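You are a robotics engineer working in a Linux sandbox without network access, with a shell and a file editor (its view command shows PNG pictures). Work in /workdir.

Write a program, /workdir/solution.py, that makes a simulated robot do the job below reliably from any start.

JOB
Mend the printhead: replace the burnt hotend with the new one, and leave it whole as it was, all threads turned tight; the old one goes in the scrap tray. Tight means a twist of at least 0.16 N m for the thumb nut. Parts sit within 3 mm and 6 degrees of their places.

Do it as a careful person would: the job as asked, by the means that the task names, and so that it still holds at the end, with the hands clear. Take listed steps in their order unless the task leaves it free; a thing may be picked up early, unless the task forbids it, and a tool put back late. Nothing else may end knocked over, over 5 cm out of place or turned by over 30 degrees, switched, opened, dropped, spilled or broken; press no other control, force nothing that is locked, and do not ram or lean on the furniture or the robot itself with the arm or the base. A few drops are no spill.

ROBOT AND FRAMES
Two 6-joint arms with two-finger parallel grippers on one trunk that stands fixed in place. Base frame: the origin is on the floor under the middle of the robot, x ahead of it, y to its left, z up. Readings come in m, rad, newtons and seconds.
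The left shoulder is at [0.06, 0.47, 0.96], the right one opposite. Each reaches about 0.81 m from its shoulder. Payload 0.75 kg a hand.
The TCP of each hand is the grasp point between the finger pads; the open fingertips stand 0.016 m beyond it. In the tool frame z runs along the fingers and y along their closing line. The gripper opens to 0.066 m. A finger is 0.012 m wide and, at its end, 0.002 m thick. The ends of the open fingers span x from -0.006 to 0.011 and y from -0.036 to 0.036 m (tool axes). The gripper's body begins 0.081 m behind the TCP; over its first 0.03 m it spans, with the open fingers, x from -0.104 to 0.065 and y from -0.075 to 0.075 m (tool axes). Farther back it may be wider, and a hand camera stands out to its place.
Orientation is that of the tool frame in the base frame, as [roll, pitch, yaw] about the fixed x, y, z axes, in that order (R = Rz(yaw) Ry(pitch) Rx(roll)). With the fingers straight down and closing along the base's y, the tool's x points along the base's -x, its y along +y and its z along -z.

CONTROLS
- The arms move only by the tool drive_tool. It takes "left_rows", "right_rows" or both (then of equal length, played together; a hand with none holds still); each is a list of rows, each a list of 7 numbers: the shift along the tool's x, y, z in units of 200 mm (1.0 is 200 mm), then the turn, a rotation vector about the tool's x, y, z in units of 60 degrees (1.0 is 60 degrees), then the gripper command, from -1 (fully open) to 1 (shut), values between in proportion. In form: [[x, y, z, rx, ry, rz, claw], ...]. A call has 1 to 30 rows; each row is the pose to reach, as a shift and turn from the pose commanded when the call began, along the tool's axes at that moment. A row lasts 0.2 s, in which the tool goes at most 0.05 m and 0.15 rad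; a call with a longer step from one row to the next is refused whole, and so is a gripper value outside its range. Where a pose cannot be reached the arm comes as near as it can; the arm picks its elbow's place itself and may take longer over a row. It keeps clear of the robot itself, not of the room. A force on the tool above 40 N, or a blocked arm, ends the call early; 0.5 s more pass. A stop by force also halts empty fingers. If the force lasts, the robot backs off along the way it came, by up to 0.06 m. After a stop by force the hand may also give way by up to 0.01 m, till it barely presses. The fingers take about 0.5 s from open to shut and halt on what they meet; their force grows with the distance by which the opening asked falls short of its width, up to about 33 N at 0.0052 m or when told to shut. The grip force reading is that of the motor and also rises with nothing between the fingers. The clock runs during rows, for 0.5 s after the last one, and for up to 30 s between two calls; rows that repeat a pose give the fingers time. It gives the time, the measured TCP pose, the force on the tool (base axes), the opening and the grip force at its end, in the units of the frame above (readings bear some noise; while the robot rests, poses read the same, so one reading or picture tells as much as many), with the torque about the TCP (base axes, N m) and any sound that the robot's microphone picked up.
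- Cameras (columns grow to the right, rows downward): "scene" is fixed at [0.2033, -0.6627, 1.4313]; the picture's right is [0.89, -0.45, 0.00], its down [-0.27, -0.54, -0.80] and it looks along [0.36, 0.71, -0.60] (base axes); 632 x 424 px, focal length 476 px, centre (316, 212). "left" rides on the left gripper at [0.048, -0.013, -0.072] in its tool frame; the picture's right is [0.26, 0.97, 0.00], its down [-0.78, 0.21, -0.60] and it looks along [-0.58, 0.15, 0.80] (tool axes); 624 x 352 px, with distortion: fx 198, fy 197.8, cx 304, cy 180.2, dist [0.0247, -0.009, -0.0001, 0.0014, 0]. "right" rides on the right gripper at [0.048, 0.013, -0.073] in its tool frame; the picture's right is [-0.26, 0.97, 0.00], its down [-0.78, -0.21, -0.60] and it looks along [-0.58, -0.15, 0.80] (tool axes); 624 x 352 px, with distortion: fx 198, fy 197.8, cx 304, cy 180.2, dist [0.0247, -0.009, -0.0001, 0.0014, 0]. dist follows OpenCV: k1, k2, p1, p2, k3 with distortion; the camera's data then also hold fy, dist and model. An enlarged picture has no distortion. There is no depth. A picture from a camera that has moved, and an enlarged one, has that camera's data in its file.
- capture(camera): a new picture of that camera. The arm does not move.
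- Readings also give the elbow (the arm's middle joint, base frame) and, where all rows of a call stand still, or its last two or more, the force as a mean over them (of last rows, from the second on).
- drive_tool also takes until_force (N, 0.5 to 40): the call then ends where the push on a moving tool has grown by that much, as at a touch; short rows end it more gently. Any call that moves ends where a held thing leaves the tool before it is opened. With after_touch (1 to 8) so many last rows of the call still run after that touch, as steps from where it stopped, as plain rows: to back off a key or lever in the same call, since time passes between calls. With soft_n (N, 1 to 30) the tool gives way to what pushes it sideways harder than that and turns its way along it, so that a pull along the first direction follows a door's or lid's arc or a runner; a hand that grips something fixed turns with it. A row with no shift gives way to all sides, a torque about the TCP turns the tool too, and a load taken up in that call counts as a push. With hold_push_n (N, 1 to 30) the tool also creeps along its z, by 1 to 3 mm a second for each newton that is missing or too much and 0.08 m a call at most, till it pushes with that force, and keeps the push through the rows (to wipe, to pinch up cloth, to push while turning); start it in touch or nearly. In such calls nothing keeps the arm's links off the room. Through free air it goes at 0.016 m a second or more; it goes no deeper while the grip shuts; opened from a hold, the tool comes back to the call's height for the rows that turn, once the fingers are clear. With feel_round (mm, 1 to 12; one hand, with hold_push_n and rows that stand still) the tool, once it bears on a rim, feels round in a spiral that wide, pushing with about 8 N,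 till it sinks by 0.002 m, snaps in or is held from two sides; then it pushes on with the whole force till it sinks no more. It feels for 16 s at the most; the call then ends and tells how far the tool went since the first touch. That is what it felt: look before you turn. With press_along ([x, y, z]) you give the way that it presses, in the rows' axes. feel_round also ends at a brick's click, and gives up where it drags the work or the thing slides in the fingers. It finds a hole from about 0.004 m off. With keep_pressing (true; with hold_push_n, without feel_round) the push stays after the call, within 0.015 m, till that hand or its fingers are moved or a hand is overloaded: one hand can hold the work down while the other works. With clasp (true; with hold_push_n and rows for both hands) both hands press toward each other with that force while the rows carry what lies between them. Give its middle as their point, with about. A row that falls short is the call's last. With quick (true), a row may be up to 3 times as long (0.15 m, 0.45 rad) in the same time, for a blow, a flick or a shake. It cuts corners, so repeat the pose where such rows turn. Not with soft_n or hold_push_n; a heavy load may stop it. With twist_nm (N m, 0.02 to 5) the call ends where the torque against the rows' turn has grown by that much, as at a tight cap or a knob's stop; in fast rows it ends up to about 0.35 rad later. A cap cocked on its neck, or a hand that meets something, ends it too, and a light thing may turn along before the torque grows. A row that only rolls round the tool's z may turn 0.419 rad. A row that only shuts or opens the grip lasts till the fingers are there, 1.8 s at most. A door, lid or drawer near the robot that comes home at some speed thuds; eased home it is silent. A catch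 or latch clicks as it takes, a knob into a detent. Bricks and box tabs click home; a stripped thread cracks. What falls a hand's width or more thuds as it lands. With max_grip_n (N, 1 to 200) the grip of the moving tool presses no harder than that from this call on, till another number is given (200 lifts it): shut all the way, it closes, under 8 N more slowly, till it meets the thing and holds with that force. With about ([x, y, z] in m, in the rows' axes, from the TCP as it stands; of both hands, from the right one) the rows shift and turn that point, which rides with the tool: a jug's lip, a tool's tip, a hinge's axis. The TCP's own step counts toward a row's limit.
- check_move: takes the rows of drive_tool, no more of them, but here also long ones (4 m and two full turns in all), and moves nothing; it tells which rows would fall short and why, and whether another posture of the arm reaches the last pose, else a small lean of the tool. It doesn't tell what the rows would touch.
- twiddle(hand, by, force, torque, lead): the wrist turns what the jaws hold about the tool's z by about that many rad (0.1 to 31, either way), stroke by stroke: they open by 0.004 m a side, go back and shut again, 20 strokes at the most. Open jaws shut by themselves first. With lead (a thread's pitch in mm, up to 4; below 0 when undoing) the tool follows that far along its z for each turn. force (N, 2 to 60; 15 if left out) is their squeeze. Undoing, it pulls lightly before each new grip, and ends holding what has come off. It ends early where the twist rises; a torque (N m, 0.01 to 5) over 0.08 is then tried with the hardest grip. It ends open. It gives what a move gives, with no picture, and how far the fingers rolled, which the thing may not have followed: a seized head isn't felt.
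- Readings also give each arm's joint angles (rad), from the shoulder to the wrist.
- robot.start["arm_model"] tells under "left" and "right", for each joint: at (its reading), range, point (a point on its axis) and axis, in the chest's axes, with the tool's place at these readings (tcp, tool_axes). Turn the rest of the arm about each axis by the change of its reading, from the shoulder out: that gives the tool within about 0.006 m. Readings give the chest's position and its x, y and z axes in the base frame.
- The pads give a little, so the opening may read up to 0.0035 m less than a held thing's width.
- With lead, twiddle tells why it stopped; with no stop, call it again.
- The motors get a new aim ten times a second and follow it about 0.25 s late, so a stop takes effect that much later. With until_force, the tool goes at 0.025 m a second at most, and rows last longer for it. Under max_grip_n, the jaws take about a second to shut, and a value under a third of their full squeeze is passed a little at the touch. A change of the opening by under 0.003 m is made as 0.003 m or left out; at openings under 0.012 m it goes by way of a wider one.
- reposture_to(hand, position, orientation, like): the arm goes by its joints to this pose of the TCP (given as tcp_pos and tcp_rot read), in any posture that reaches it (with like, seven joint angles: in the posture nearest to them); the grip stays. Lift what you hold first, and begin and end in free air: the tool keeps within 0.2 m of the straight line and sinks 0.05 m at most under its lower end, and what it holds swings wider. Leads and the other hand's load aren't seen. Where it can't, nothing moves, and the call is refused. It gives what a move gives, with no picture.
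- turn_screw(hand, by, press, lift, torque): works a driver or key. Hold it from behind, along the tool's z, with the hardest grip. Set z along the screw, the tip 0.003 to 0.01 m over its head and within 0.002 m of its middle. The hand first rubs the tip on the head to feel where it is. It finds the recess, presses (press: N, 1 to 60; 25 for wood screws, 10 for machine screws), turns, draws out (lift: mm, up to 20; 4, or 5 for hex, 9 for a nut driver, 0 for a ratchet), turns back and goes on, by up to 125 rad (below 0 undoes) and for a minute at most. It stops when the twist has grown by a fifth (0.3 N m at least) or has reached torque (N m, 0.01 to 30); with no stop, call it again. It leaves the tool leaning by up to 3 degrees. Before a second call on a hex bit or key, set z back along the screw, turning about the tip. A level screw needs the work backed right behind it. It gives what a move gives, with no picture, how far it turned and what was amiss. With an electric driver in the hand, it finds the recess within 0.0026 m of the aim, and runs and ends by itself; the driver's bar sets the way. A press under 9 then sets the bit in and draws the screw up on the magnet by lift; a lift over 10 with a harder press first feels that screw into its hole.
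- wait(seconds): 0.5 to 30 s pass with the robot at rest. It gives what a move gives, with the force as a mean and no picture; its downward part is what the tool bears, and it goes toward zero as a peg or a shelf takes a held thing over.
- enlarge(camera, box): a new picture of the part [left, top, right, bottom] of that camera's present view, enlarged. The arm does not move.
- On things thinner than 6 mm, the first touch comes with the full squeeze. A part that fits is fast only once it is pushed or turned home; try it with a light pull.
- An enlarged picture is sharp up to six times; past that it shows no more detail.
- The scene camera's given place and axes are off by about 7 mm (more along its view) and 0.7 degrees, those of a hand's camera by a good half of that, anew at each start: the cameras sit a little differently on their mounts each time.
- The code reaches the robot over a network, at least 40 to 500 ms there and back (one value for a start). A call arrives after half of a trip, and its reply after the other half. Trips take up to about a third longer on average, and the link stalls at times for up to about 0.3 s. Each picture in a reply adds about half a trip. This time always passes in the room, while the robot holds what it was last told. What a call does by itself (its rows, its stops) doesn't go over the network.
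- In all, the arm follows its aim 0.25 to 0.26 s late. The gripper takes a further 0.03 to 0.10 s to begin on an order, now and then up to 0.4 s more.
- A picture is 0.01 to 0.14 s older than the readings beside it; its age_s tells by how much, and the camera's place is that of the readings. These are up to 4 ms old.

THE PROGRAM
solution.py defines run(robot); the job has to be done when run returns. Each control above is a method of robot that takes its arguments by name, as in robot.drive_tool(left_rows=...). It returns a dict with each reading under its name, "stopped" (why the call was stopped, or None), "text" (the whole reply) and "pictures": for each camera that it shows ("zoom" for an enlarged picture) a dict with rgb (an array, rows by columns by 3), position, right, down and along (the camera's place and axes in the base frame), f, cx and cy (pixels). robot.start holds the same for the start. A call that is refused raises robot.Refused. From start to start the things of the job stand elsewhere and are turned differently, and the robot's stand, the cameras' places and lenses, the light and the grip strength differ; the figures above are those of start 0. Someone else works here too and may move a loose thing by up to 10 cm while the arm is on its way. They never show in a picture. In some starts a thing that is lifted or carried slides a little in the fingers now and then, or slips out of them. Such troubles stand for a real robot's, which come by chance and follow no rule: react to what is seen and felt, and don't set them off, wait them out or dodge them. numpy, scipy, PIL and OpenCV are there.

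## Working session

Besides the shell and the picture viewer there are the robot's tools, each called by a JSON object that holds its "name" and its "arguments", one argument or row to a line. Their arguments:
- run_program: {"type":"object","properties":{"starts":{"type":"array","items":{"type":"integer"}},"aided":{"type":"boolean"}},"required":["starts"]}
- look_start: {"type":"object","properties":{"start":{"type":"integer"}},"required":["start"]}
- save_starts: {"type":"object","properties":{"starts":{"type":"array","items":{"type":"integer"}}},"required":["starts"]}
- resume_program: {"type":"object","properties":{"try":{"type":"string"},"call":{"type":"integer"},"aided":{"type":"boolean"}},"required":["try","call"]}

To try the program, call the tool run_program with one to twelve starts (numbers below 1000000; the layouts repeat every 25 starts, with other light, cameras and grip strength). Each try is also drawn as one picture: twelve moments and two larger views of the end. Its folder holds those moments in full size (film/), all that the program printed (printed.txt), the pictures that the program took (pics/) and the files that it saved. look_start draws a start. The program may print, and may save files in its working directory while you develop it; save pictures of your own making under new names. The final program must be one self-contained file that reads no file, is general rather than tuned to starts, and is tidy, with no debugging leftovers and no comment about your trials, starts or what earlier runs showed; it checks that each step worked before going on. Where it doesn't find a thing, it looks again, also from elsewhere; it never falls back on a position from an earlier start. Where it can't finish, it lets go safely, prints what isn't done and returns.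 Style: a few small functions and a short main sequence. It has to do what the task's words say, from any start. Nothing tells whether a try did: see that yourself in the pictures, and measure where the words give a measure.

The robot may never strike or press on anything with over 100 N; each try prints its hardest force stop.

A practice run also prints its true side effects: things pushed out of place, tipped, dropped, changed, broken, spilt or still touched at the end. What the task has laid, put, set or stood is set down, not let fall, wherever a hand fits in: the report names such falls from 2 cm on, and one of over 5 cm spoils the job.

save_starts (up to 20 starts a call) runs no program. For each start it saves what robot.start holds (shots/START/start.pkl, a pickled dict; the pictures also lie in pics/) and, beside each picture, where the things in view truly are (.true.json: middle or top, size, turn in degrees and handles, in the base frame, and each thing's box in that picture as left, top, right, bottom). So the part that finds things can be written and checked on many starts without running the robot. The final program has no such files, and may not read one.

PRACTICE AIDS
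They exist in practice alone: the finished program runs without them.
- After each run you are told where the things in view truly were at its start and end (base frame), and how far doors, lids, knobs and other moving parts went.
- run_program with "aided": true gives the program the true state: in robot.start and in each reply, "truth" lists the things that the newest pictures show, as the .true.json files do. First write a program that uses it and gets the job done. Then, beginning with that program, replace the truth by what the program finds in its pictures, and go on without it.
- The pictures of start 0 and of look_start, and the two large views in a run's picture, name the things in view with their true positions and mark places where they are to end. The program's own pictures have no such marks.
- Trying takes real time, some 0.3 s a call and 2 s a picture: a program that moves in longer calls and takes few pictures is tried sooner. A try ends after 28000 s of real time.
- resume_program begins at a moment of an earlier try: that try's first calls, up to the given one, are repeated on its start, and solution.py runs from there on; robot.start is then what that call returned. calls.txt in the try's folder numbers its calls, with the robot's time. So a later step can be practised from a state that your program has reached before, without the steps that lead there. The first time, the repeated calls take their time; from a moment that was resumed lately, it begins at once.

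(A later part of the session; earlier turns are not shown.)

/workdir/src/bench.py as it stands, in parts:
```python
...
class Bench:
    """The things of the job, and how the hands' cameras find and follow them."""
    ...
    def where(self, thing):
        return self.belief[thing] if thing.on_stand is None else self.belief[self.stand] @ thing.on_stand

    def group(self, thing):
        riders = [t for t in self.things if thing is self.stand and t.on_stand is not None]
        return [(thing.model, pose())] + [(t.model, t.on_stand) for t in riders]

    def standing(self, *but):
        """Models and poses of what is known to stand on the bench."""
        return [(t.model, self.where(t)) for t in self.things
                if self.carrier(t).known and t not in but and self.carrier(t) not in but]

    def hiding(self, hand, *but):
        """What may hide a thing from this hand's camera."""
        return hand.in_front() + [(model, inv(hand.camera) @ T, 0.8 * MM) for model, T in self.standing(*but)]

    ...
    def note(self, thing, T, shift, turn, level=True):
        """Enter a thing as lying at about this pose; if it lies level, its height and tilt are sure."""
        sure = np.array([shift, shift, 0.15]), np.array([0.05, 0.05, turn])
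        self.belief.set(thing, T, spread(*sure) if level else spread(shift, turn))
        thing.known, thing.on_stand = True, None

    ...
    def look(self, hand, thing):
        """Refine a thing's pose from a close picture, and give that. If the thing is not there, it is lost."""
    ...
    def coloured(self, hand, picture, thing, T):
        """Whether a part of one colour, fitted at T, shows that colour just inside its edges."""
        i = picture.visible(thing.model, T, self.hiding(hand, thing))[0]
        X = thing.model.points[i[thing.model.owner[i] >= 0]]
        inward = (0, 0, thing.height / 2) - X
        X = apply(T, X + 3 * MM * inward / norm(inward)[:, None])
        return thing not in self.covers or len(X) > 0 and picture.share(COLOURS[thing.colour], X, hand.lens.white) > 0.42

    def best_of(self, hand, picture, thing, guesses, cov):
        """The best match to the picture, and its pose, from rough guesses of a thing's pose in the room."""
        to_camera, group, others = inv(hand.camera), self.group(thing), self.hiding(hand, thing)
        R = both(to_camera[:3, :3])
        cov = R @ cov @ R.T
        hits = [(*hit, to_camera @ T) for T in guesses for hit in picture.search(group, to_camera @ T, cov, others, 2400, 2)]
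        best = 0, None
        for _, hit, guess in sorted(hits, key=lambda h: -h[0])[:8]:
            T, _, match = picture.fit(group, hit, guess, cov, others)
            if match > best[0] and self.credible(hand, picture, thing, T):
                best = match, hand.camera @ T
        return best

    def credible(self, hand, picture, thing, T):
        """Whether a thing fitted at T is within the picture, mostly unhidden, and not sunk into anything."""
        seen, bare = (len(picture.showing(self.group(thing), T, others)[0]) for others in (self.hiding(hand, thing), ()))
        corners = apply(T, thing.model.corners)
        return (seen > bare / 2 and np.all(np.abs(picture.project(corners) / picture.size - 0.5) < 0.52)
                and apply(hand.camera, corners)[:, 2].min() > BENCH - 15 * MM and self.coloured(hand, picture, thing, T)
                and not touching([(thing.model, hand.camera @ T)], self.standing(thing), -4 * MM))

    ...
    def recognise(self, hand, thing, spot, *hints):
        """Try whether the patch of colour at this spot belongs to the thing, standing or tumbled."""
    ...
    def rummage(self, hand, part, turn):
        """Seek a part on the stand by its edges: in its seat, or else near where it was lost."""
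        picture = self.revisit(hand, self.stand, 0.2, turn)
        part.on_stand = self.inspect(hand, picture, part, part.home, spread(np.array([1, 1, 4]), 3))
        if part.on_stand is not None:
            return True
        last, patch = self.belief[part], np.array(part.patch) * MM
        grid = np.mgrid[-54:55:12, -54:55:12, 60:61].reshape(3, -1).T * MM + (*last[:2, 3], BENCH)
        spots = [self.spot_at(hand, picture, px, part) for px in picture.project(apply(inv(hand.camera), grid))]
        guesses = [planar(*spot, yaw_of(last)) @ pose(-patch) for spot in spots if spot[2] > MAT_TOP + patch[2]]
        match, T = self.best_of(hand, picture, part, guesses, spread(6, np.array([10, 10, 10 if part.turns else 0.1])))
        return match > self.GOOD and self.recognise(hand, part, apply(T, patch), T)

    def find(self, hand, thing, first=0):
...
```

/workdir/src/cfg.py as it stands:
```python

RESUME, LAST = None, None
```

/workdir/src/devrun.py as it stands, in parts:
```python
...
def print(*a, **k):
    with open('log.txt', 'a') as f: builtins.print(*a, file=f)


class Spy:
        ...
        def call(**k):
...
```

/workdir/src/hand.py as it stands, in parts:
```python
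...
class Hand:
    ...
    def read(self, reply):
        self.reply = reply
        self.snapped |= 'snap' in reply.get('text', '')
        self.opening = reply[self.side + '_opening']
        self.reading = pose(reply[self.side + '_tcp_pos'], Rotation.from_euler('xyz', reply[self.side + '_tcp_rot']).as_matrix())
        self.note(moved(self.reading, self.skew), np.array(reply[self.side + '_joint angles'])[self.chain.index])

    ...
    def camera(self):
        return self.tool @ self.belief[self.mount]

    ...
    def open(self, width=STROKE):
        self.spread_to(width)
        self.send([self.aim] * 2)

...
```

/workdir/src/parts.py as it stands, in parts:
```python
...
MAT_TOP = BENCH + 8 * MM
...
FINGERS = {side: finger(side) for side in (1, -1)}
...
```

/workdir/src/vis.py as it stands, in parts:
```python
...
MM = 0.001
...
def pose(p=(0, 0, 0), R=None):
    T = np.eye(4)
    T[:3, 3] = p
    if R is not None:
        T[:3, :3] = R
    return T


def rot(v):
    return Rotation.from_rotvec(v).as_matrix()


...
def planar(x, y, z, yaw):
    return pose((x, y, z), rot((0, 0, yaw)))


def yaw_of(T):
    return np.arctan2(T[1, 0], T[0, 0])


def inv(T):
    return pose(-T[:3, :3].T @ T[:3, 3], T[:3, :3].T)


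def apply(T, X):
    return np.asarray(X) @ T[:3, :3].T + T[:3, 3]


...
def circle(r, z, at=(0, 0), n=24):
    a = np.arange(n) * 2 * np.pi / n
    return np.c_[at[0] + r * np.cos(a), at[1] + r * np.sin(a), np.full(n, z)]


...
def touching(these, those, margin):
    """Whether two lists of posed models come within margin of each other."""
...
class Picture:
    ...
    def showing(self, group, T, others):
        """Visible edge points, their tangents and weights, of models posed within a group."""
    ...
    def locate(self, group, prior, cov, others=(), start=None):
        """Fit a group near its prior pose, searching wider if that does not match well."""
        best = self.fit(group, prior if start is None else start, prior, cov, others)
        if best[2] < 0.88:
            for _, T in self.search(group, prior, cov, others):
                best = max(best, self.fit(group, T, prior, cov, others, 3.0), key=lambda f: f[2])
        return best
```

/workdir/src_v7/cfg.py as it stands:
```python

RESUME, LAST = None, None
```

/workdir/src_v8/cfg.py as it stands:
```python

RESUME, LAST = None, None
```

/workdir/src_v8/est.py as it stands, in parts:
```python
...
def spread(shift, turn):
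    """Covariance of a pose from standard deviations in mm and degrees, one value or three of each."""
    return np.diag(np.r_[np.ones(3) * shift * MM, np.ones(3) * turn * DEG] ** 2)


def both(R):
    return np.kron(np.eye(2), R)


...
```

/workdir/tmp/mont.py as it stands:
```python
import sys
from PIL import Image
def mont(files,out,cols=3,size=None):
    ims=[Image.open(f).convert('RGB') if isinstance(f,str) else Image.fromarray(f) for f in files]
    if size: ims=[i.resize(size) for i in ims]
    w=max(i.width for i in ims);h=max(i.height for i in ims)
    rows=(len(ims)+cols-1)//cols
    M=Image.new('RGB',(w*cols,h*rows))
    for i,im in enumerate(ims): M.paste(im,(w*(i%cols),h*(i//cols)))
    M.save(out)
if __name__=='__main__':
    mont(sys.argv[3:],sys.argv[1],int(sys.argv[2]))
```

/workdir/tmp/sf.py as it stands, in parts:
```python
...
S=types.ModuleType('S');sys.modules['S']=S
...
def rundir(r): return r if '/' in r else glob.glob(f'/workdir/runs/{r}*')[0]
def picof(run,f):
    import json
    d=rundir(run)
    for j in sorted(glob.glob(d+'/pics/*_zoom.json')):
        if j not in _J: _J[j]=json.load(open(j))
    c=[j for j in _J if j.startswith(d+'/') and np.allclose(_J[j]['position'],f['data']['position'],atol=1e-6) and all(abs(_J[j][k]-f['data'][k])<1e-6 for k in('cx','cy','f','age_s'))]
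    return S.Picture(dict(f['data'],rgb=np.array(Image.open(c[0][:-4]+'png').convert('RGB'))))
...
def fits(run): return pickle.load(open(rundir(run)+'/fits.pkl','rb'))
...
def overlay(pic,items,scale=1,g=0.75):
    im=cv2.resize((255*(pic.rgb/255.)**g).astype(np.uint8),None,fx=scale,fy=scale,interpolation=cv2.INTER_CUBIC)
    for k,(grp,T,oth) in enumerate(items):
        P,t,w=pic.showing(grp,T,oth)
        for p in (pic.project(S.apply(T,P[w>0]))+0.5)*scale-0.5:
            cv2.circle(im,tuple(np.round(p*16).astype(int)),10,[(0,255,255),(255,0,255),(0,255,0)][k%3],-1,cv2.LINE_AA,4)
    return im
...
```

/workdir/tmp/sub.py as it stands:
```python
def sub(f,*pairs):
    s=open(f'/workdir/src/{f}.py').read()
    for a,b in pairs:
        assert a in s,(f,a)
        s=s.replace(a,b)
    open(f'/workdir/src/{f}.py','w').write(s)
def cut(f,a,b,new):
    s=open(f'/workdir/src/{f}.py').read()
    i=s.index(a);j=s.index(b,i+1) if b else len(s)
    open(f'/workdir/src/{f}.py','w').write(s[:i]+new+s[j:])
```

```bash
cd /workdir/tmp; cat > rum.py <<'E'
"rum.py run surcall call,call.. : replay rummage offline"
from sf import *
import time
def load(run,k):
    class Up(pickle.Unpickler):
        def persistent_load(s,k): return None if k=='spy' else S.FINGERS[int(k[1:])] if k in('F1','F-1') else getattr(S,k)
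    n,(b,x)=Up(open(rundir(run)+f'/sur_{k}.pkl','rb')).load(); return b,x
run=sys.argv[1]; F=fits(run); L={l[0]:l for l in pickle.load(open(rundir(run)+'/log.pkl','rb'))}; ims=[]
for c in map(int,sys.argv[3].split(',')):
    b,x=load(run,sys.argv[2]); part=b.things[x['part']]; h=b.left
    pic=picof(run,[f for f in F if f['call']==c][0])
    h.read(L[max(k for k in L if k<c and L[k][1]=='drive_tool')][3]); h.note(pic.given@S.inv(h.given_mount),h.q)
    h.photo=lambda *a:pic
    b.revisit=lambda hand,thing,*a:b.look(hand,thing)
    t=time.time(); r=b.rummage(h,part,0)
    T=b.where(part)
    print(c,r,round(time.time()-t,1),S.apply(T,(0,0,part.height/2))*1e3,round(np.degrees(np.arccos(T[2,2]))),[(t['centre'],t['tilt']) for t in x['truth'] if part.name.split()[-1] in t['name']])
    ims.append(overlay(pic,[([(part.model,np.eye(4))],S.inv(h.camera)@T,b.hiding(h,part))]))
mont(ims,'/workdir/tmp/a.png',2)
E
cd /workdir; PYTHONPATH=tmp python3 - <<'E'
from sub import *
sub('bench',("""        guesses = [planar(*spot, yaw_of(last)) @ pose(-patch) for spot in spots if spot[2] > MAT_TOP + patch[2]]
        match, T = self.best_of(hand, picture, part, guesses, spread(6, np.array([10, 10, 10 if part.turns else 0.1])))
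        return match > self.GOOD and self.recognise(hand, part, apply(T, patch), T)
""","""        for tilts in [np.zeros((1, 3)), circle(0.6, 0, n=6), circle(1.4, 0, n=6)][:1 + int(part.tumble / 45)]:
            guesses = [pose(spot, rot(tilt) @ rot((0, 0, yaw_of(last)))) @ pose(-patch)
                       for spot in spots if spot[2] > MAT_TOP + patch[2] for tilt in tilts]
            match, T = self.best_of(hand, picture, part, guesses, spread(6, 10))
            if match > self.GOOD and self.recognise(hand, part, apply(T, patch), T):
                return True
        return False
"""))
E
cd tmp; OMP_NUM_THREADS=1 python3 rum.py 044_start42 74 71,90,108
```

```text
71 False 54.0 [486.86 331.24 846.46] 1 [([0.503, 0.315, 0.825], 36), ([0.484, 0.305, 0.821], 0)]
90 False 52.4 [486.86 331.24 846.46] 1 [([0.503, 0.315, 0.825], 36), ([0.484, 0.305, 0.821], 0)]
108 False 51.7 [486.86 331.24 846.46] 1 [([0.503, 0.315, 0.825], 36), ([0.484, 0.305, 0.821], 0)]
```

```bash
cd /workdir/tmp; cat > e.py <<'E'
import sys; sys.argv=['x','044_start42','74','71']
src=open('rum.py').read().replace("t=time.time()","dbg(b,h,pic,part);sys.exit()\n    t=time.time()")
def dbg(b,h,pic,part):
    b.look(h,b.stand)
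    St=b.belief[b.stand]
    print('stand',St[:3,3],np.degrees(S.yaw_of(St)))
    res=[]
    for az in range(0,360,30):
        T=St@S.pose(np.array([-20,1,85])*1e-3,S.rot(0.63*np.array([np.cos(np.radians(az)),np.sin(np.radians(az)),0])))@S.pose((0,0,-0.0065))
        to=S.inv(h.camera);R=S.both(to[:3,:3]);cov=R@S.spread(3,10)@R.T
        oth=b.hiding(h,part)
        Tf,_,m=pic.locate([(part.model,np.eye(4))],to@T,cov,oth)
        W=h.camera@Tf
        seen,bare=(len(pic.showing(b.group(part),Tf,o)[0]) for o in (oth,()))
        print(az,round(m,2),S.apply(S.inv(St)@W,(0,0,.0065))*1e3,(S.inv(St)@W)[:3,2],seen,bare,b.coloured(h,pic,part,Tf),S.touching([(part.model,W)],b.standing(part),-0.004))
        res.append((m,Tf))
    res.sort(key=lambda r:-r[0])
    mont([overlay(pic,[([(part.model,np.eye(4))],r[1],oth)],2)[100:600,400:1000] for r in res[:4]],'/workdir/tmp/a.png',2)
exec(src)
E
OMP_NUM_THREADS=1 python3 e.py
```

```text
stand [0.51 0.3  0.74] -65.34928646832638
0 0.82 [-21.9    3.65  87.75] [-0.01 -0.46  0.89] 124 134 True False
30 0.82 [-22.23   2.87  85.08] [ 0.08 -0.3   0.95] 116 128 True False
60 0.78 [-22.38   2.71  84.65] [ 0.17 -0.26  0.95] 120 131 True False
90 0.71 [-22.64   3.3   84.66] [0.3  0.18 0.93] 125 137 True False
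120 0.97 [-21.71   2.09  84.3 ] [0.   0.58 0.81] 126 137 True False
150 0.98 [-21.6    2.04  84.36] [-0.03  0.6   0.8 ] 126 137 True False
180 0.98 [-21.56   1.97  84.64] [-0.05  0.61  0.79] 133 137 True False
210 0.98 [-21.52   2.04  84.41] [-0.07  0.6   0.8 ] 129 137 True False
240 0.94 [-21.11   2.23  84.68] [-0.18  0.54  0.82] 129 140 True False
270 0.76 [-20.39   2.66  83.3 ] [-0.57 -0.09  0.82] 116 137 True False
300 0.82 [-20.68   2.96  83.9 ] [-0.3  -0.24  0.92] 117 134 True False
330 0.84 [-20.79   2.6   84.95] [-0.22 -0.25  0.94] 120 128 True False
```

View /workdir/tmp/a.png

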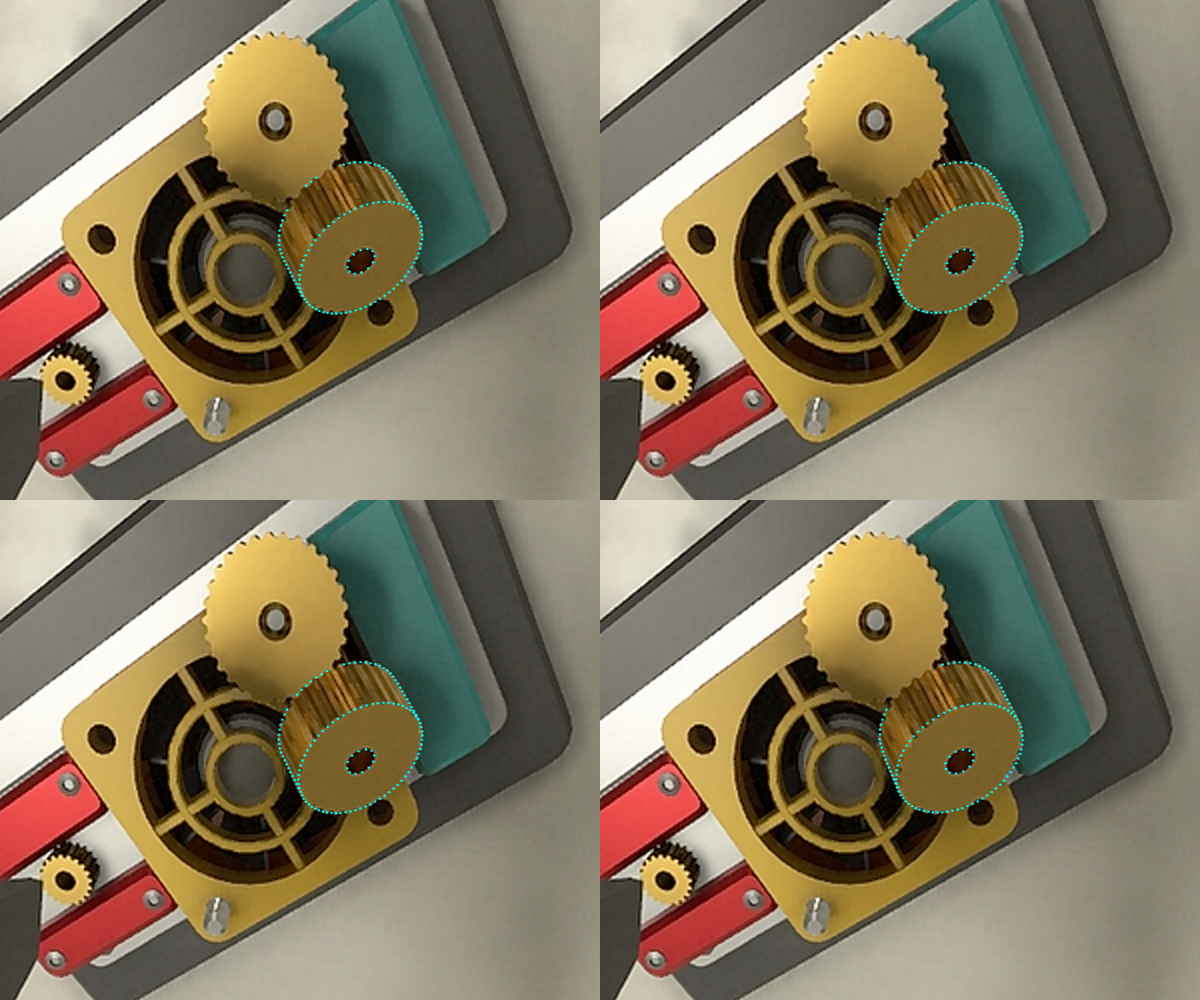

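```bash
cd /workdir; PYTHONPATH=tmp python3 - <<'E'
from sub import *
sub('bench',("key=lambda h: -h[0])[:8]:","key=lambda h: -h[0])[:max(8, len(hits) // 4)]:"))
E
cd tmp; cat > e.py <<'E'
import sys; sys.argv=['x','044_start42','74','71,90,108']
from sf import *
import time
_b=S.Bench.best_of
def bo(self,hand,pic,thing,guesses,cov):
    t=time.time(); m,T=_b(self,hand,pic,thing,guesses,cov)
    print('  best_of',len(guesses),round(m,2),None if T is None else (S.apply(S.inv(self.belief[self.stand])@T,(0,0,.0065))*1e3,T[2,2].round(2)),round(time.time()-t,1)); return m,T
S.Bench.best_of=bo
exec(open('rum.py').read())
E
OMP_NUM_THREADS=1 python3 e.py
```

```text
  best_of 48 0.78 (array([-21.49, -20.62,  84.63]), np.float64(0.98)) 4.0
  best_of 1 0 None 0.1
  best_of 16 0 None 0.0
  best_of 288 1.0 (array([-21.54,   2.03,  84.31]), np.float64(0.8)) 25.4
  best_of 1 1.0 (array([-21.56,   2.01,  84.48]), np.float64(0.8)) 0.1
71 True 30.8 [504.03 316.7  824.52] 37 [([0.503, 0.315, 0.825], 36), ([0.484, 0.305, 0.821], 0)]
  best_of 46 0.86 (array([ 2.04,  0.42, 74.05]), np.float64(1.0)) 3.6
  best_of 1 0.82 (array([ 2.91, -1.27, 74.27]), np.float64(1.0)) 0.1
  best_of 16 0 None 0.0
  best_of 1 0 None 0.1
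90 True 5.2 [508.36 294.59 827.15] 16 [([0.503, 0.315, 0.825], 36), ([0.484, 0.305, 0.821], 0)]
  best_of 48 0.76 (array([ 0.46, -1.72, 74.67]), np.float64(1.0)) 3.7
  best_of 1 0 None 0.1
  best_of 16 0 None 0.0
  best_of 288 0.98 (array([-21.38,   1.94,  82.78]), np.float64(0.8)) 24.6
  best_of 1 0.99 (array([-21.39,   1.93,  83.19]), np.float64(0.8)) 0.1
108 True 29.6 [503.96 316.29 823.32] 37 [([0.503, 0.315, 0.825], 36), ([0.484, 0.305, 0.821], 0)]
```

```bash
cd /workdir; PYTHONPATH=tmp python3 - <<'E'
from sub import *
sub('bench',("self.standing(thing), -4 * MM))","self.standing(thing), -3 * MM))"),
("            if match > self.GOOD and self.recognise(hand, part, apply(T, patch), T):","            if match > (0.8 if part.turns else 0.92) and self.recognise(hand, part, apply(T, patch), T):"))
E
cd tmp; OMP_NUM_THREADS=1 python3 e.py; cd ..; ./b.sh src/devrun.py src/cfg.py src/x17.py
```

```text
  best_of 48 0 None 4.3
  best_of 288 1.0 (array([-21.54,   2.03,  84.31]), np.float64(0.8)) 27.0
  best_of 1 1.0 (array([-21.56,   2.01,  84.48]), np.float64(0.8)) 0.1
71 True 32.5 [504.03 316.7  824.52] 37 [([0.503, 0.315, 0.825], 36), ([0.484, 0.305, 0.821], 0)]
  best_of 46 0 None 4.5
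  best_of 276 0.98 (array([-21.69,   2.26,  83.65]), np.float64(0.8)) 27.1
  best_of 1 0.98 (array([-21.63,   2.14,  84.06]), np.float64(0.8)) 0.1
  best_of 1 0.67 (array([-21.78,   3.93,  86.49]), np.float64(-0.8)) 0.1
90 True 33.0 [504.06 316.72 824.23] 37 [([0.503, 0.315, 0.825], 36), ([0.484, 0.305, 0.821], 0)]
  best_of 48 0.74 (array([ 3.55,  0.64, 80.01]), np.float64(0.98)) 4.5
  best_of 288 0.98 (array([-21.38,   1.94,  82.78]), np.float64(0.8)) 26.2
  best_of 1 0.99 (array([-21.39,   1.93,  83.19]), np.float64(0.8)) 0.1
108 True 32.0 [503.96 316.29 823.32] 37 [([0.503, 0.315, 0.825], 36), ([0.484, 0.305, 0.821], 0)]
```

{"name": "run_program", "arguments": {
  "starts": [42,43,44,45,46,47,49],
  "aided": true
}}

```text
start 42: the program ran to its end; ended at 1579 s after 732 calls; force stops 0; side effects: none; picture: runs/045_start42/film.png
truly, at the start (base frame, m): print head stand middle [0.514, 0.286, 0.782], turned -65.0 degrees; new hotend middle [0.657, 0.065, 0.76], turned 93.0 degrees; clamp plate middle [0.51, 0.295, 0.788], turned -65.0 degrees; heat sink fan middle [0.51, 0.295, 0.799], turned -65.0 degrees; fan guard middle [0.51, 0.295, 0.811], turned -65.0 degrees; air duct middle [0.494, 0.33, 0.776], turned -65.0 degrees; thumb nut middle [0.537, 0.285, 0.821], turned -65.0 degrees; thumb nut middle [0.484, 0.304, 0.821], turned -65.0 degrees; burnt hotend middle [0.507, 0.301, 0.772], turned 138.0 degrees; scrap tray top [0.667, -0.317, 0.752], turned -89.0 degrees; print head board middle [0.592, -0.124, 0.744], turned -89.0 degrees
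truly, at the end (base frame, m): print head stand middle [0.466, 0.312, 0.782], turned -60.0 degrees; new hotend middle [0.458, 0.327, 0.772], turned -35.0 degrees; clamp plate middle [0.461, 0.321, 0.788], turned -150.0 degrees; heat sink fan middle [0.461, 0.321, 0.799], turned -60.0 degrees; fan guard middle [0.461, 0.321, 0.811], turned -61.0 degrees; air duct middle [0.442, 0.355, 0.776], turned -60.0 degrees; thumb nut middle [0.488, 0.314, 0.821], turned 145.0 degrees; thumb nut middle [0.436, 0.2, 0.746], turned -133.0 degrees; burnt hotend middle [0.665, -0.317, 0.764], turned -131.0 degrees; scrap tray top [0.667, -0.317, 0.752], turned -89.0 degrees; scrap tray middle [0.667, -0.317, 0.763], turned -89.0 degrees; print head board middle [0.592, -0.124, 0.744], turned -89.0 degrees; print head leaflet middle [0.862, -0.15, 0.873], turned -90.0 degrees
CRASH 732 Trouble('the fingers lost the thumb nut')

start 43: the program ran to its end; ended at 1891 s after 604 calls; force stops 0; side effects: none; picture: runs/045_start43/film.png
truly, at the start (base frame, m): print head stand middle [0.556, 0.349, 0.782], turned -118.0 degrees; new hotend middle [0.645, 0.039, 0.76], turned 95.0 degrees; clamp plate middle [0.561, 0.358, 0.788], turned -118.0 degrees; heat sink fan middle [0.561, 0.358, 0.799], turned -118.0 degrees; fan guard middle [0.561, 0.358, 0.811], turned -118.0 degrees; air duct middle [0.58, 0.392, 0.776], turned -118.0 degrees; thumb nut middle [0.569, 0.331, 0.821], turned -118.0 degrees; thumb nut middle [0.553, 0.385, 0.821], turned -118.0 degrees; scrap tray top [0.662, -0.342, 0.752], turned -87.0 degrees; print head board middle [0.583, -0.151, 0.744], turned -87.0 degrees
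truly, at the end (base frame, m): print head stand middle [0.556, 0.349, 0.782], turned -118.0 degrees; new hotend middle [0.608, 0.452, 0.752], turned -153.0 degrees; clamp plate middle [0.553, 0.496, 0.744], turned -118.0 degrees; heat sink fan middle [0.46, 0.253, 0.747], turned 60.0 degrees; fan guard middle [0.468, 0.475, 0.744], turned 120.0 degrees; air duct middle [0.644, 0.49, 0.755], turned -176.0 degrees; thumb nut middle [0.433, 0.372, 0.746], turned 85.0 degrees; thumb nut middle [0.476, 0.413, 0.746], turned -129.0 degrees; burnt hotend middle [0.66, -0.342, 0.764], turned 41.0 degrees; scrap tray top [0.662, -0.342, 0.752], turned -87.0 degrees; scrap tray middle [0.662, -0.342, 0.763], turned -87.0 degrees; print head board middle [0.583, -0.151, 0.744], turned -87.0 degrees; print head leaflet middle [0.863, -0.158, 0.873], turned -90.0 degrees
CRASH 604 Trouble('the new hotend is nowhere to be seen')

start 44: the program ran to its end; ended at 2991 s after 1240 calls; force stops 1, the hardest at 46 N; side effects: none; picture: runs/045_start44/film.png
truly, at the start (base frame, m): print head stand middle [0.57, 0.381, 0.782], turned -130.0 degrees; new hotend middle [0.644, 0.048, 0.76], turned 93.0 degrees; clamp plate middle [0.577, 0.389, 0.788], turned -130.0 degrees; heat sink fan middle [0.577, 0.389, 0.799], turned -130.0 degrees; fan guard middle [0.577, 0.389, 0.811], turned -130.0 degrees; air duct middle [0.602, 0.419, 0.776], turned -130.0 degrees; thumb nut middle [0.579, 0.361, 0.821], turned -130.0 degrees; thumb nut middle [0.574, 0.417, 0.821], turned -130.0 degrees; scrap tray top [0.654, -0.334, 0.752], turned -89.0 degrees; print head board middle [0.579, -0.141, 0.744], turned -89.0 degrees
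truly, at the end (base frame, m): print head stand middle [0.567, 0.382, 0.782], turned -129.0 degrees; new hotend middle [0.577, 0.395, 0.772], turned 118.0 degrees; clamp plate middle [0.574, 0.39, 0.788], turned -129.0 degrees; heat sink fan middle [0.573, 0.39, 0.799], turned -129.0 degrees; fan guard middle [0.574, 0.39, 0.811], turned -129.0 degrees; air duct middle [0.598, 0.42, 0.776], turned -129.0 degrees; thumb nut middle [0.576, 0.362, 0.821], turned 95.0 degrees; thumb nut middle [0.57, 0.418, 0.821], turned -161.0 degrees; burnt hotend middle [0.649, -0.332, 0.764], turned -10.0 degrees; scrap tray top [0.654, -0.334, 0.752], turned -89.0 degrees; scrap tray middle [0.654, -0.334, 0.763], turned -89.0 degrees; print head board middle [0.579, -0.141, 0.744], turned -89.0 degrees; print head leaflet middle [0.852, -0.108, 0.873], turned -89.0 degrees
DONE 1240 2991.1

start 45: the program ran to its end; ended at 1756 s after 752 calls; force stops 1, the hardest at 40 N; side effects: none; picture: runs/045_start45/film.png
truly, at the start (base frame, m): print head stand middle [0.516, 0.284, 0.782], turned -100.0 degrees; new hotend middle [0.647, 0.044, 0.76], turned 92.0 degrees; clamp plate middle [0.517, 0.294, 0.788], turned -100.0 degrees; heat sink fan middle [0.517, 0.294, 0.799], turned -100.0 degrees; fan guard middle [0.517, 0.294, 0.811], turned -100.0 degrees; air duct middle [0.524, 0.333, 0.776], turned -100.0 degrees; thumb nut middle [0.534, 0.271, 0.821], turned -100.0 degrees; thumb nut middle [0.501, 0.317, 0.821], turned -100.0 degrees; scrap tray top [0.65, -0.338, 0.752], turned -90.0 degrees; print head board middle [0.578, -0.143, 0.744], turned -90.0 degrees
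truly, at the end (base frame, m): print head stand middle [0.447, 0.508, 0.787], turned 160.0 degrees; new hotend middle [0.463, 0.503, 0.777], turned 139.0 degrees; clamp plate middle [0.456, 0.506, 0.793], turned 70.0 degrees; heat sink fan middle [0.46, 0.499, 0.805], turned -155.0 degrees; fan guard middle [0.487, 0.441, 0.744], turned -91.0 degrees; air duct middle [0.493, 0.492, 0.782], turned -19.0 degrees; thumb nut middle [0.442, 0.374, 0.746], turned -115.0 degrees; thumb nut middle [0.43, 0.401, 0.746], turned -112.0 degrees; burnt hotend middle [0.646, -0.337, 0.764], turned -167.0 degrees; scrap tray top [0.65, -0.338, 0.752], turned -90.0 degrees; scrap tray middle [0.65, -0.338, 0.763], turned -90.0 degrees; print head board middle [0.578, -0.143, 0.744], turned -90.0 degrees; print head leaflet middle [0.856, -0.175, 0.873], turned -91.0 degrees
CRASH 752 Trouble('the fan is nowhere to be seen')

start 46: the program ran to its end; ended at 1556 s after 572 calls; force stops 3, the hardest at 54 N; side effects: none; picture: runs/045_start46/film.png
truly, at the start (base frame, m): print head stand middle [0.583, 0.28, 0.782], turned -105.0 degrees; new hotend middle [0.651, 0.061, 0.76], turned 93.0 degrees; clamp plate middle [0.585, 0.289, 0.788], turned -105.0 degrees; heat sink fan middle [0.585, 0.289, 0.799], turned -105.0 degrees; fan guard middle [0.585, 0.289, 0.811], turned -105.0 degrees; air duct middle [0.596, 0.327, 0.776], turned -105.0 degrees; thumb nut middle [0.599, 0.265, 0.821], turned -105.0 degrees; thumb nut middle [0.571, 0.314, 0.821], turned -105.0 degrees; scrap tray top [0.659, -0.32, 0.752], turned -89.0 degrees; print head board middle [0.585, -0.127, 0.744], turned -89.0 degrees
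truly, at the end (base frame, m): print head stand middle [0.597, 0.274, 0.782], turned -108.0 degrees; new hotend middle [0.651, 0.061, 0.76], turned 93.0 degrees; clamp plate middle [0.46, 0.437, 0.744], turned -39.0 degrees; heat sink fan middle [0.529, 0.393, 0.747], turned -108.0 degrees; fan guard middle [0.462, 0.287, 0.744], turned 41.0 degrees; air duct middle [0.521, 0.467, 0.755], turned 40.0 degrees; thumb nut middle [0.442, 0.367, 0.746], turned -43.0 degrees; thumb nut middle [0.496, 0.342, 0.746], turned -100.0 degrees; scrap tray top [0.659, -0.32, 0.752], turned -89.0 degrees; scrap tray middle [0.659, -0.32, 0.763], turned -89.0 degrees; print head board middle [0.585, -0.127, 0.744], turned -89.0 degrees; print head leaflet middle [0.86, -0.113, 0.873], turned -91.0 degrees
CRASH 572 Trouble('the burnt hotend is nowhere to be seen')

start 47: the program ran to its end; ended at 3233 s after 1196 calls; force stops 0; side effects: none; picture: runs/045_start47/film.png
truly, at the start (base frame, m): print head stand middle [0.567, 0.366, 0.782], turned -74.0 degrees; new hotend middle [0.658, 0.059, 0.76], turned 90.0 degrees; clamp plate middle [0.564, 0.375, 0.788], turned -74.0 degrees; heat sink fan middle [0.564, 0.375, 0.799], turned -74.0 degrees; fan guard middle [0.564, 0.375, 0.811], turned -74.0 degrees; air duct middle [0.553, 0.413, 0.776], turned -74.0 degrees; thumb nut middle [0.589, 0.362, 0.821], turned -74.0 degrees; thumb nut middle [0.539, 0.389, 0.821], turned -74.0 degrees; scrap tray top [0.644, -0.323, 0.752], turned -92.0 degrees; print head board middle [0.581, -0.126, 0.744], turned -92.0 degrees
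truly, at the end (base frame, m): print head stand middle [0.568, 0.366, 0.782], turned -74.0 degrees; new hotend middle [0.562, 0.382, 0.772], turned 109.0 degrees; clamp plate middle [0.565, 0.375, 0.788], turned 106.0 degrees; heat sink fan middle [0.565, 0.376, 0.799], turned -74.0 degrees; fan guard middle [0.564, 0.375, 0.811], turned -73.0 degrees; air duct middle [0.554, 0.413, 0.776], turned -74.0 degrees; thumb nut middle [0.59, 0.361, 0.821], turned -93.0 degrees; thumb nut middle [0.448, 0.394, 0.746], turned -42.0 degrees; burnt hotend middle [0.641, -0.32, 0.764], turned -142.0 degrees; scrap tray top [0.644, -0.323, 0.752], turned -92.0 degrees; scrap tray middle [0.644, -0.323, 0.763], turned -92.0 degrees; print head board middle [0.581, -0.126, 0.744], turned -92.0 degrees; print head leaflet middle [0.859, -0.14, 0.873], turned -89.0 degrees; drop off tray middle [0.958, 0.47, 0.77], turned -90.0 degrees
CRASH 1196 Trouble('the thumb nut does not get tight')

start 49: the program ran to its end; ended at 930 s after 373 calls; force stops 0; side effects: none; picture: runs/045_start49/film.png
truly, at the start (base frame, m): print head stand middle [0.517, 0.344, 0.782], turned -64.0 degrees; new hotend middle [0.65, 0.063, 0.76], turned 91.0 degrees; clamp plate middle [0.513, 0.353, 0.788], turned -64.0 degrees; heat sink fan middle [0.513, 0.353, 0.799], turned -64.0 degrees; fan guard middle [0.513, 0.353, 0.811], turned -64.0 degrees; air duct middle [0.496, 0.388, 0.776], turned -64.0 degrees; thumb nut middle [0.54, 0.344, 0.821], turned -64.0 degrees; thumb nut middle [0.486, 0.362, 0.821], turned -64.0 degrees; burnt hotend middle [0.51, 0.359, 0.772], turned 139.0 degrees; scrap tray top [0.645, -0.319, 0.752], turned -91.0 degrees;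 print head board middle [0.578, -0.123, 0.744], turned -91.0 degrees
truly, at the end (base frame, m): print head stand middle [0.517, 0.344, 0.782], turned -63.0 degrees; new hotend middle [0.65, 0.063, 0.76], turned 91.0 degrees; clamp plate middle [0.498, 0.098, 0.752], turned 61.0 degrees; heat sink fan middle [0.551, 0.45, 0.765], turned 97.0 degrees; fan guard middle [0.522, 0.502, 0.744], turned -61.0 degrees; air duct middle [0.457, 0.219, 0.755], turned -63.0 degrees; thumb nut middle [0.459, 0.451, 0.746], turned -19.0 degrees; thumb nut middle [0.441, 0.264, 0.746], turned -25.0 degrees; burnt hotend middle [0.548, 0.209, 0.752], turned 56.0 degrees; scrap tray top [0.645, -0.319, 0.752], turned -91.0 degrees; scrap tray middle [0.645, -0.319, 0.763], turned -91.0 degrees; print head board middle [0.578, -0.123, 0.744], turned -91.0 degrees; print head leaflet middle [0.855, -0.187, 0.873], turned -90.0 degrees
CRASH 373 Trouble('the burnt hotend is not in the tray')
```

```bash
cd /workdir; for s in 42 43 44 45 46 47 49; do echo "--- $s"; grep "DROP \|Trying again\|^=== \|  #" runs/045_start$s/log.txt | grep -v "DROPPED" | grep -v "click\|snap" | cut -c1-150 | awk '/^===/{h=$0;next}{if(h){print h;h=""};print}' | head -40; done
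```

```text
--- 42
=== 1 take_off thumb nut
  DROP 64 thumb nut from [-18.   4.  98.] to (array([-18.,   4.,  81.]), 0) (array([-19., -20.,  81.]), 0) stand [([0.514, 0.286, 0.782], -65.0)]
=== 2 take_off thumb nut
  DROP 136 thumb nut from [ -3. -42.  93.] to (array([-119.,  -30.,    6.]), 0) (array([  -2., -104.,    6.]), 180) stand [([0.514, 0.286, 0.782], -65
=== 3 take_off fan guard
  DROP 163 fan guard from [-36.  11.  92.] to (array([-87.,   2.,  14.]), 19) stand [([0.514, 0.286, 0.782], -65.0)]
=== 4 take_off fan
  DROP 204 fan from [-5.  2. 92.] to (array([-13.,   7.,  59.]), 0) stand [([0.514, 0.286, 0.782], -65.0)]
=== 6 take_off air duct
  # 256 ['heard: pop']
=== 9 put_on new hotend
Trying again: the new hotend is not where it was.
=== 11 put_on clamp plate
  DROP 431 clamp plate from [-9. 33. 95.] to (array([-84.,  98.,  15.]), 19) stand [([0.514, 0.286, 0.782], -65.0)]
=== 12 put_on fan
  DROP 478 fan from [-27.  19.  92.] to (array([-27.,  17.,  59.]), 1) stand [([0.514, 0.286, 0.782], -65.0)]
=== 14 tighten thumb nut
  # 608 ['stopped in row 22 (left hand): the torque grew by the amount asked; the commanded pose is now the measured one']
=== 15 tighten thumb nut
  # 663 ['stopped in row 4 (left hand): the held thing left the tool; the commanded pose is now the measured one']
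Trying again: the fingers lost the thumb nut.
  # 681 ['stopped in row 6 (left hand): the held thing left the tool; the commanded pose is now the measured one']
Trying again: the fingers lost the thumb nut.
  # 698 ['stopped in row 5 (left hand): the held thing left the tool; the commanded pose is now the measured one']
Trying again: the fingers lost the thumb nut.
  # 716 ['stopped in row 6 (left hand): the held thing left the tool; the commanded pose is now the measured one']
Trying again: the fingers lost the thumb nut.
  # 730 ['stopped in row 6 (left hand): the held thing left the tool; the commanded pose is now the measured one']
--- 43
=== 1 take_off thumb nut
  DROP 62 thumb nut from [19. 16. 92.] to (array([16., 14., 86.]), 46) (array([-21., -17.,  81.]), 0) stand [([0.556, 0.349, 0.782], -118.0)]
=== 3 take_off fan guard
  DROP 156 fan guard from [-18. -24.  92.] to (array([-29., -72.,  19.]), 177) stand [([0.556, 0.349, 0.782], -118.0)]
=== 4 take_off fan
  DROP 199 fan from [ 52. -16.  95.] to (array([48., -5., 63.]), 0) stand [([0.557, 0.349, 0.782], -118.0)]
=== 6 take_off air duct
  # 304 ['heard: pop']
=== 7 take_off burnt hotend
  DROP 330 burnt hotend from [55.  9. 90.] to (array([ 34., -82.,  12.]), 90) stand [([0.556, 0.349, 0.782], -118.0)]
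=== 8 scrap burnt hotend
Trying again: the burnt hotend is not in the tray.
=== 9 put_on new hotend
  DROP 484 new hotend from [18.  1. 95.] to (array([-109.,    1.,   12.]), 90) stand [([0.556, 0.349, 0.782], -118.0)]
--- 44
=== 1 take_off thumb nut
  DROP 72 thumb nut from [18. -1. 94.] to (array([14.,  4., 81.]), 0) (array([-21., -17.,  81.]), 0) stand [([0.57, 0.381, 0.782], -130.0)]
=== 3 take_off fan guard
  DROP 154 fan guard from [-2. -0. 92.] to (array([-3.,  4., 86.]), 27) stand [([0.57, 0.381, 0.782], -130.0)]
=== 4 take_off fan
  DROP 202 fan from [37. -7. 96.] to (array([37., -6., 63.]), 0) stand [([0.57, 0.381, 0.782], -130.0)]
=== 5 take_off clamp plate
  DROP 292 clamp plate from [ 4.  0. 92.] to (array([  8., -71.,  13.]), 18) stand [([0.571, 0.381, 0.782], -130.0)]
=== 6 take_off air duct
  # 328 ['heard: pop']
=== 7 take_off burnt hotend
  DROP 350 burnt hotend from [14.  7. 94.] to (array([ 54., -76.,  12.]), 90) stand [([0.571, 0.381, 0.782], -131.0)]
=== 8 scrap burnt hotend
Trying again: the burnt hotend is not in the tray.
=== 9 put_on new hotend
  DROP 485 new hotend from [ 1.  0. 96.] to (array([-124.,   52.,   12.]), 90) stand [([0.571, 0.381, 0.782], -131.0)]
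=== 10 put_on air duct
  DROP 549 air duct from [51. 23. 95.] to (array([ 57., 159.,  15.]), 180) stand [([0.57, 0.381, 0.782], -131.0)]
  # 750 ['stopped in row 6 (left hand): the force on the tool passed its limit at 46 N (the readings are from after the stop); the commanded pose is n
Trying again: the air duct does not sit in its place.
=== 11 put_on clamp plate
  DROP 893 clamp plate from [-19. -28.  92.] to (array([-43., -82.,   4.]), 180) stand [([0.569, 0.381, 0.782], -130.0)]
=== 12 put_on fan
  DROP 958 fan from [ 56. -15.  92.] to (array([ 55., -12.,  63.]), 0) stand [([0.569, 0.381, 0.782], -130.0)]
=== 14 tighten thumb nut
  # 1159 ['stopped in row 22 (left hand): the torque grew by the amount asked; the commanded pose is now the measured one']
=== 15 tighten thumb nut
  # 1225 ['stopped in row 22 (left hand): the torque grew by the amount asked; the commanded pose is now the measured one']
--- 45
=== 1 take_off thumb nut
  # 68 ['heard: thud']
  DROP 69 thumb nut from [-37. -43. 101.] to (array([-34., -81.,   6.]), 180) (array([-18., -24.,  81.]), 0) stand [([0.516, 0.285, 0.782], -100.0)]
=== 4 take_off fan
  DROP 152 fan from [-56.  18.  92.] to (array([-56.,  14., 100.]), 1) stand [([0.514, 0.286, 0.782], -98.0)]
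=== 6 take_off air duct
  # 187 ['heard: pop']
=== 10 put_on air duct
  DROP 304 air duct from [-50.  39.  94.] to (array([-39.,  -5.,  36.]), 0) stand [([0.514, 0.286, 0.782], -98.0)]
=== 11 put_on clamp plate
  DROP 496 clamp plate from [-1. 15. 97.] to (array([ 1., -4., 48.]), 0) stand [([0.514, 0.286, 0.782], -98.0)]
=== 12 put_on fan
  DROP 643 fan from [-15.  -5.  94.] to (array([-24.,   2.,  59.]), 0) stand [([0.513, 0.286, 0.782], -98.0)]
  # 670 ['stopped in row 10 (left hand): the force on the tool passed its limit at 40 N (the readings are from after the stop); the commanded pose is 
Trying again: stopped in row 10 (left hand): the force on the tool passed its limit at 40 N (the readings are from after the stop); the commanded pose
--- 46
=== 1 take_off thumb nut
  DROP 81 thumb nut from [ 20. -45.  97.] to (array([ 19., -44.,  22.]), 0) (array([-20., -18.,  81.]), 0) stand [([0.582, 0.28, 0.782], -106.0)]
  # 108 ['stopped in row 6 (left hand): the force on the tool passed its limit at 54 N (the readings are from after the stop); the commanded pose is n
Trying again: stopped in row 6 (left hand): the force on the tool passed its limit at 54 N (the readings are from after the stop); the commanded pose 
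  # 117 ['stopped in row 6 (left hand): the force on the tool passed its limit at 48 N (the readings are from after the stop); the commanded pose is n
Trying again: stopped in row 6 (left hand): the force on the tool passed its limit at 48 N (the readings are from after the stop); the commanded pose 
  # 128 ['stopped in row 6 (left hand): the force on the tool passed its limit at 40 N (the readings are from after the stop); the commanded pose is n
Trying again: stopped in row 6 (left hand): the force on the tool passed its limit at 40 N (the readings are from after the stop); the commanded pose 
=== 2 take_off thumb nut
  # 263 ['heard: thud']
  DROP 264 thumb nut from [-20. -30.  94.] to (array([ -32., -172.,    6.]), 0) (array([ -26., -112.,    6.]), 180) stand [([0.597, 0.273, 0.782], -10
=== 3 take_off fan guard
  DROP 292 fan guard from [ 10. -22.  93.] to (array([  7., -18.,  71.]), 0) stand [([0.597, 0.273, 0.782], -108.0)]
=== 5 take_off clamp plate
  # 347 ['stopped in row 8 (left hand): the held thing left the tool; the commanded pose is now the measured one']
Trying again: stopped in row 8 (left hand): the held thing left the tool; the commanded pose is now the measured one.
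  DROP 368 clamp plate from [-14.  -3.  92.] to (array([-4.,  5., 61.]), 34) stand [([0.597, 0.273, 0.782], -108.0)]
=== 6 take_off air duct
  # 402 ['heard: pop']
  DROP 407 air duct from [-53.  -3.  94.] to (array([-57.,  -0.,  35.]), 0) stand [([0.597, 0.273, 0.782], -108.0)]
=== 7 take_off burnt hotend
  DROP 449 burnt hotend from [30. -8. 94.] to (array([-22.,   3.,  41.]), 75) stand [([0.597, 0.274, 0.782], -108.0)]
--- 47
=== 1 take_off thumb nut
  DROP 76 thumb nut from [ -1. -38.  98.] to (array([  -4., -123.,    6.]), 180) (array([-24., -24.,  81.]), 0) stand [([0.567, 0.366, 0.782], -74.0)]
=== 3 take_off fan guard
  DROP 150 fan guard from [-43. -25.  95.] to (array([-96., -34.,  13.]), 19) stand [([0.567, 0.366, 0.782], -74.0)]
=== 5 take_off clamp plate
  DROP 213 clamp plate from [-57.   1.  93.] to (array([-60.,  -4.,  97.]), 0) stand [([0.567, 0.366, 0.782], -74.0)]
=== 6 take_off air duct
  # 250 ['heard: pop']
=== 7 take_off burnt hotend
  DROP 273 burnt hotend from [ 21. -10.  92.] to (array([-125.,   83.,   12.]), 90) stand [([0.567, 0.365, 0.782], -74.0)]
=== 8 scrap burnt hotend
Trying again: the burnt hotend is not where it was.
Trying again: the burnt hotend is not where it was.
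Trying again: the burnt hotend is not in the tray.
  # 459 ['stopped in row 6 (right hand): the held thing left the tool; the commanded pose is now the measured one']
Trying again: stopped in row 6 (right hand): the held thing left the tool; the commanded pose is now the measured one.
=== 10 put_on air duct
  DROP 558 air duct from [-45.   1.  94.] to (array([-156.,    0.,    9.]), 90) stand [([0.567, 0.365, 0.782], -74.0)]
Trying again: the air duct is not where it was.
Trying again: the air duct is not where it was.
=== 11 put_on clamp plate
  DROP 679 clamp plate from [-38. -11.  93.] to (array([-89., -37.,  14.]), 160) stand [([0.567, 0.365, 0.782], -74.0)]
=== 13 put_on fan guard
  DROP 773 fan guard from [-12.  -8.  93.] to (array([-14., -10.,  83.]), 20) stand [([0.567, 0.365, 0.782], -74.0)]
=== 14 tighten thumb nut
Trying again: the thumb nut does not get tight.
Trying again: the thumb nut does not get tight.
Trying again: the thumb nut does not get tight.
Trying again: the thumb nut does not get tight.
--- 49
=== 4 take_off fan
  DROP 141 fan from [-15.  38.  94.] to (array([-71.,  83.,  25.]), 90) stand [([0.517, 0.344, 0.782], -64.0)]
=== 5 take_off clamp plate
  DROP 171 clamp plate from [ 3.  9. 93.] to (array([ 5., 21., 69.]), 57) stand [([0.517, 0.344, 0.782], -64.0)]
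=== 6 take_off air duct
  # 206 ['heard: pop']
=== 8 scrap burnt hotend
Trying again: the burnt hotend is not in the tray.
Trying again: the burnt hotend is not in the tray.
Trying again: the burnt hotend is not in the tray.
Trying again: the burnt hotend is not in the tray.
```

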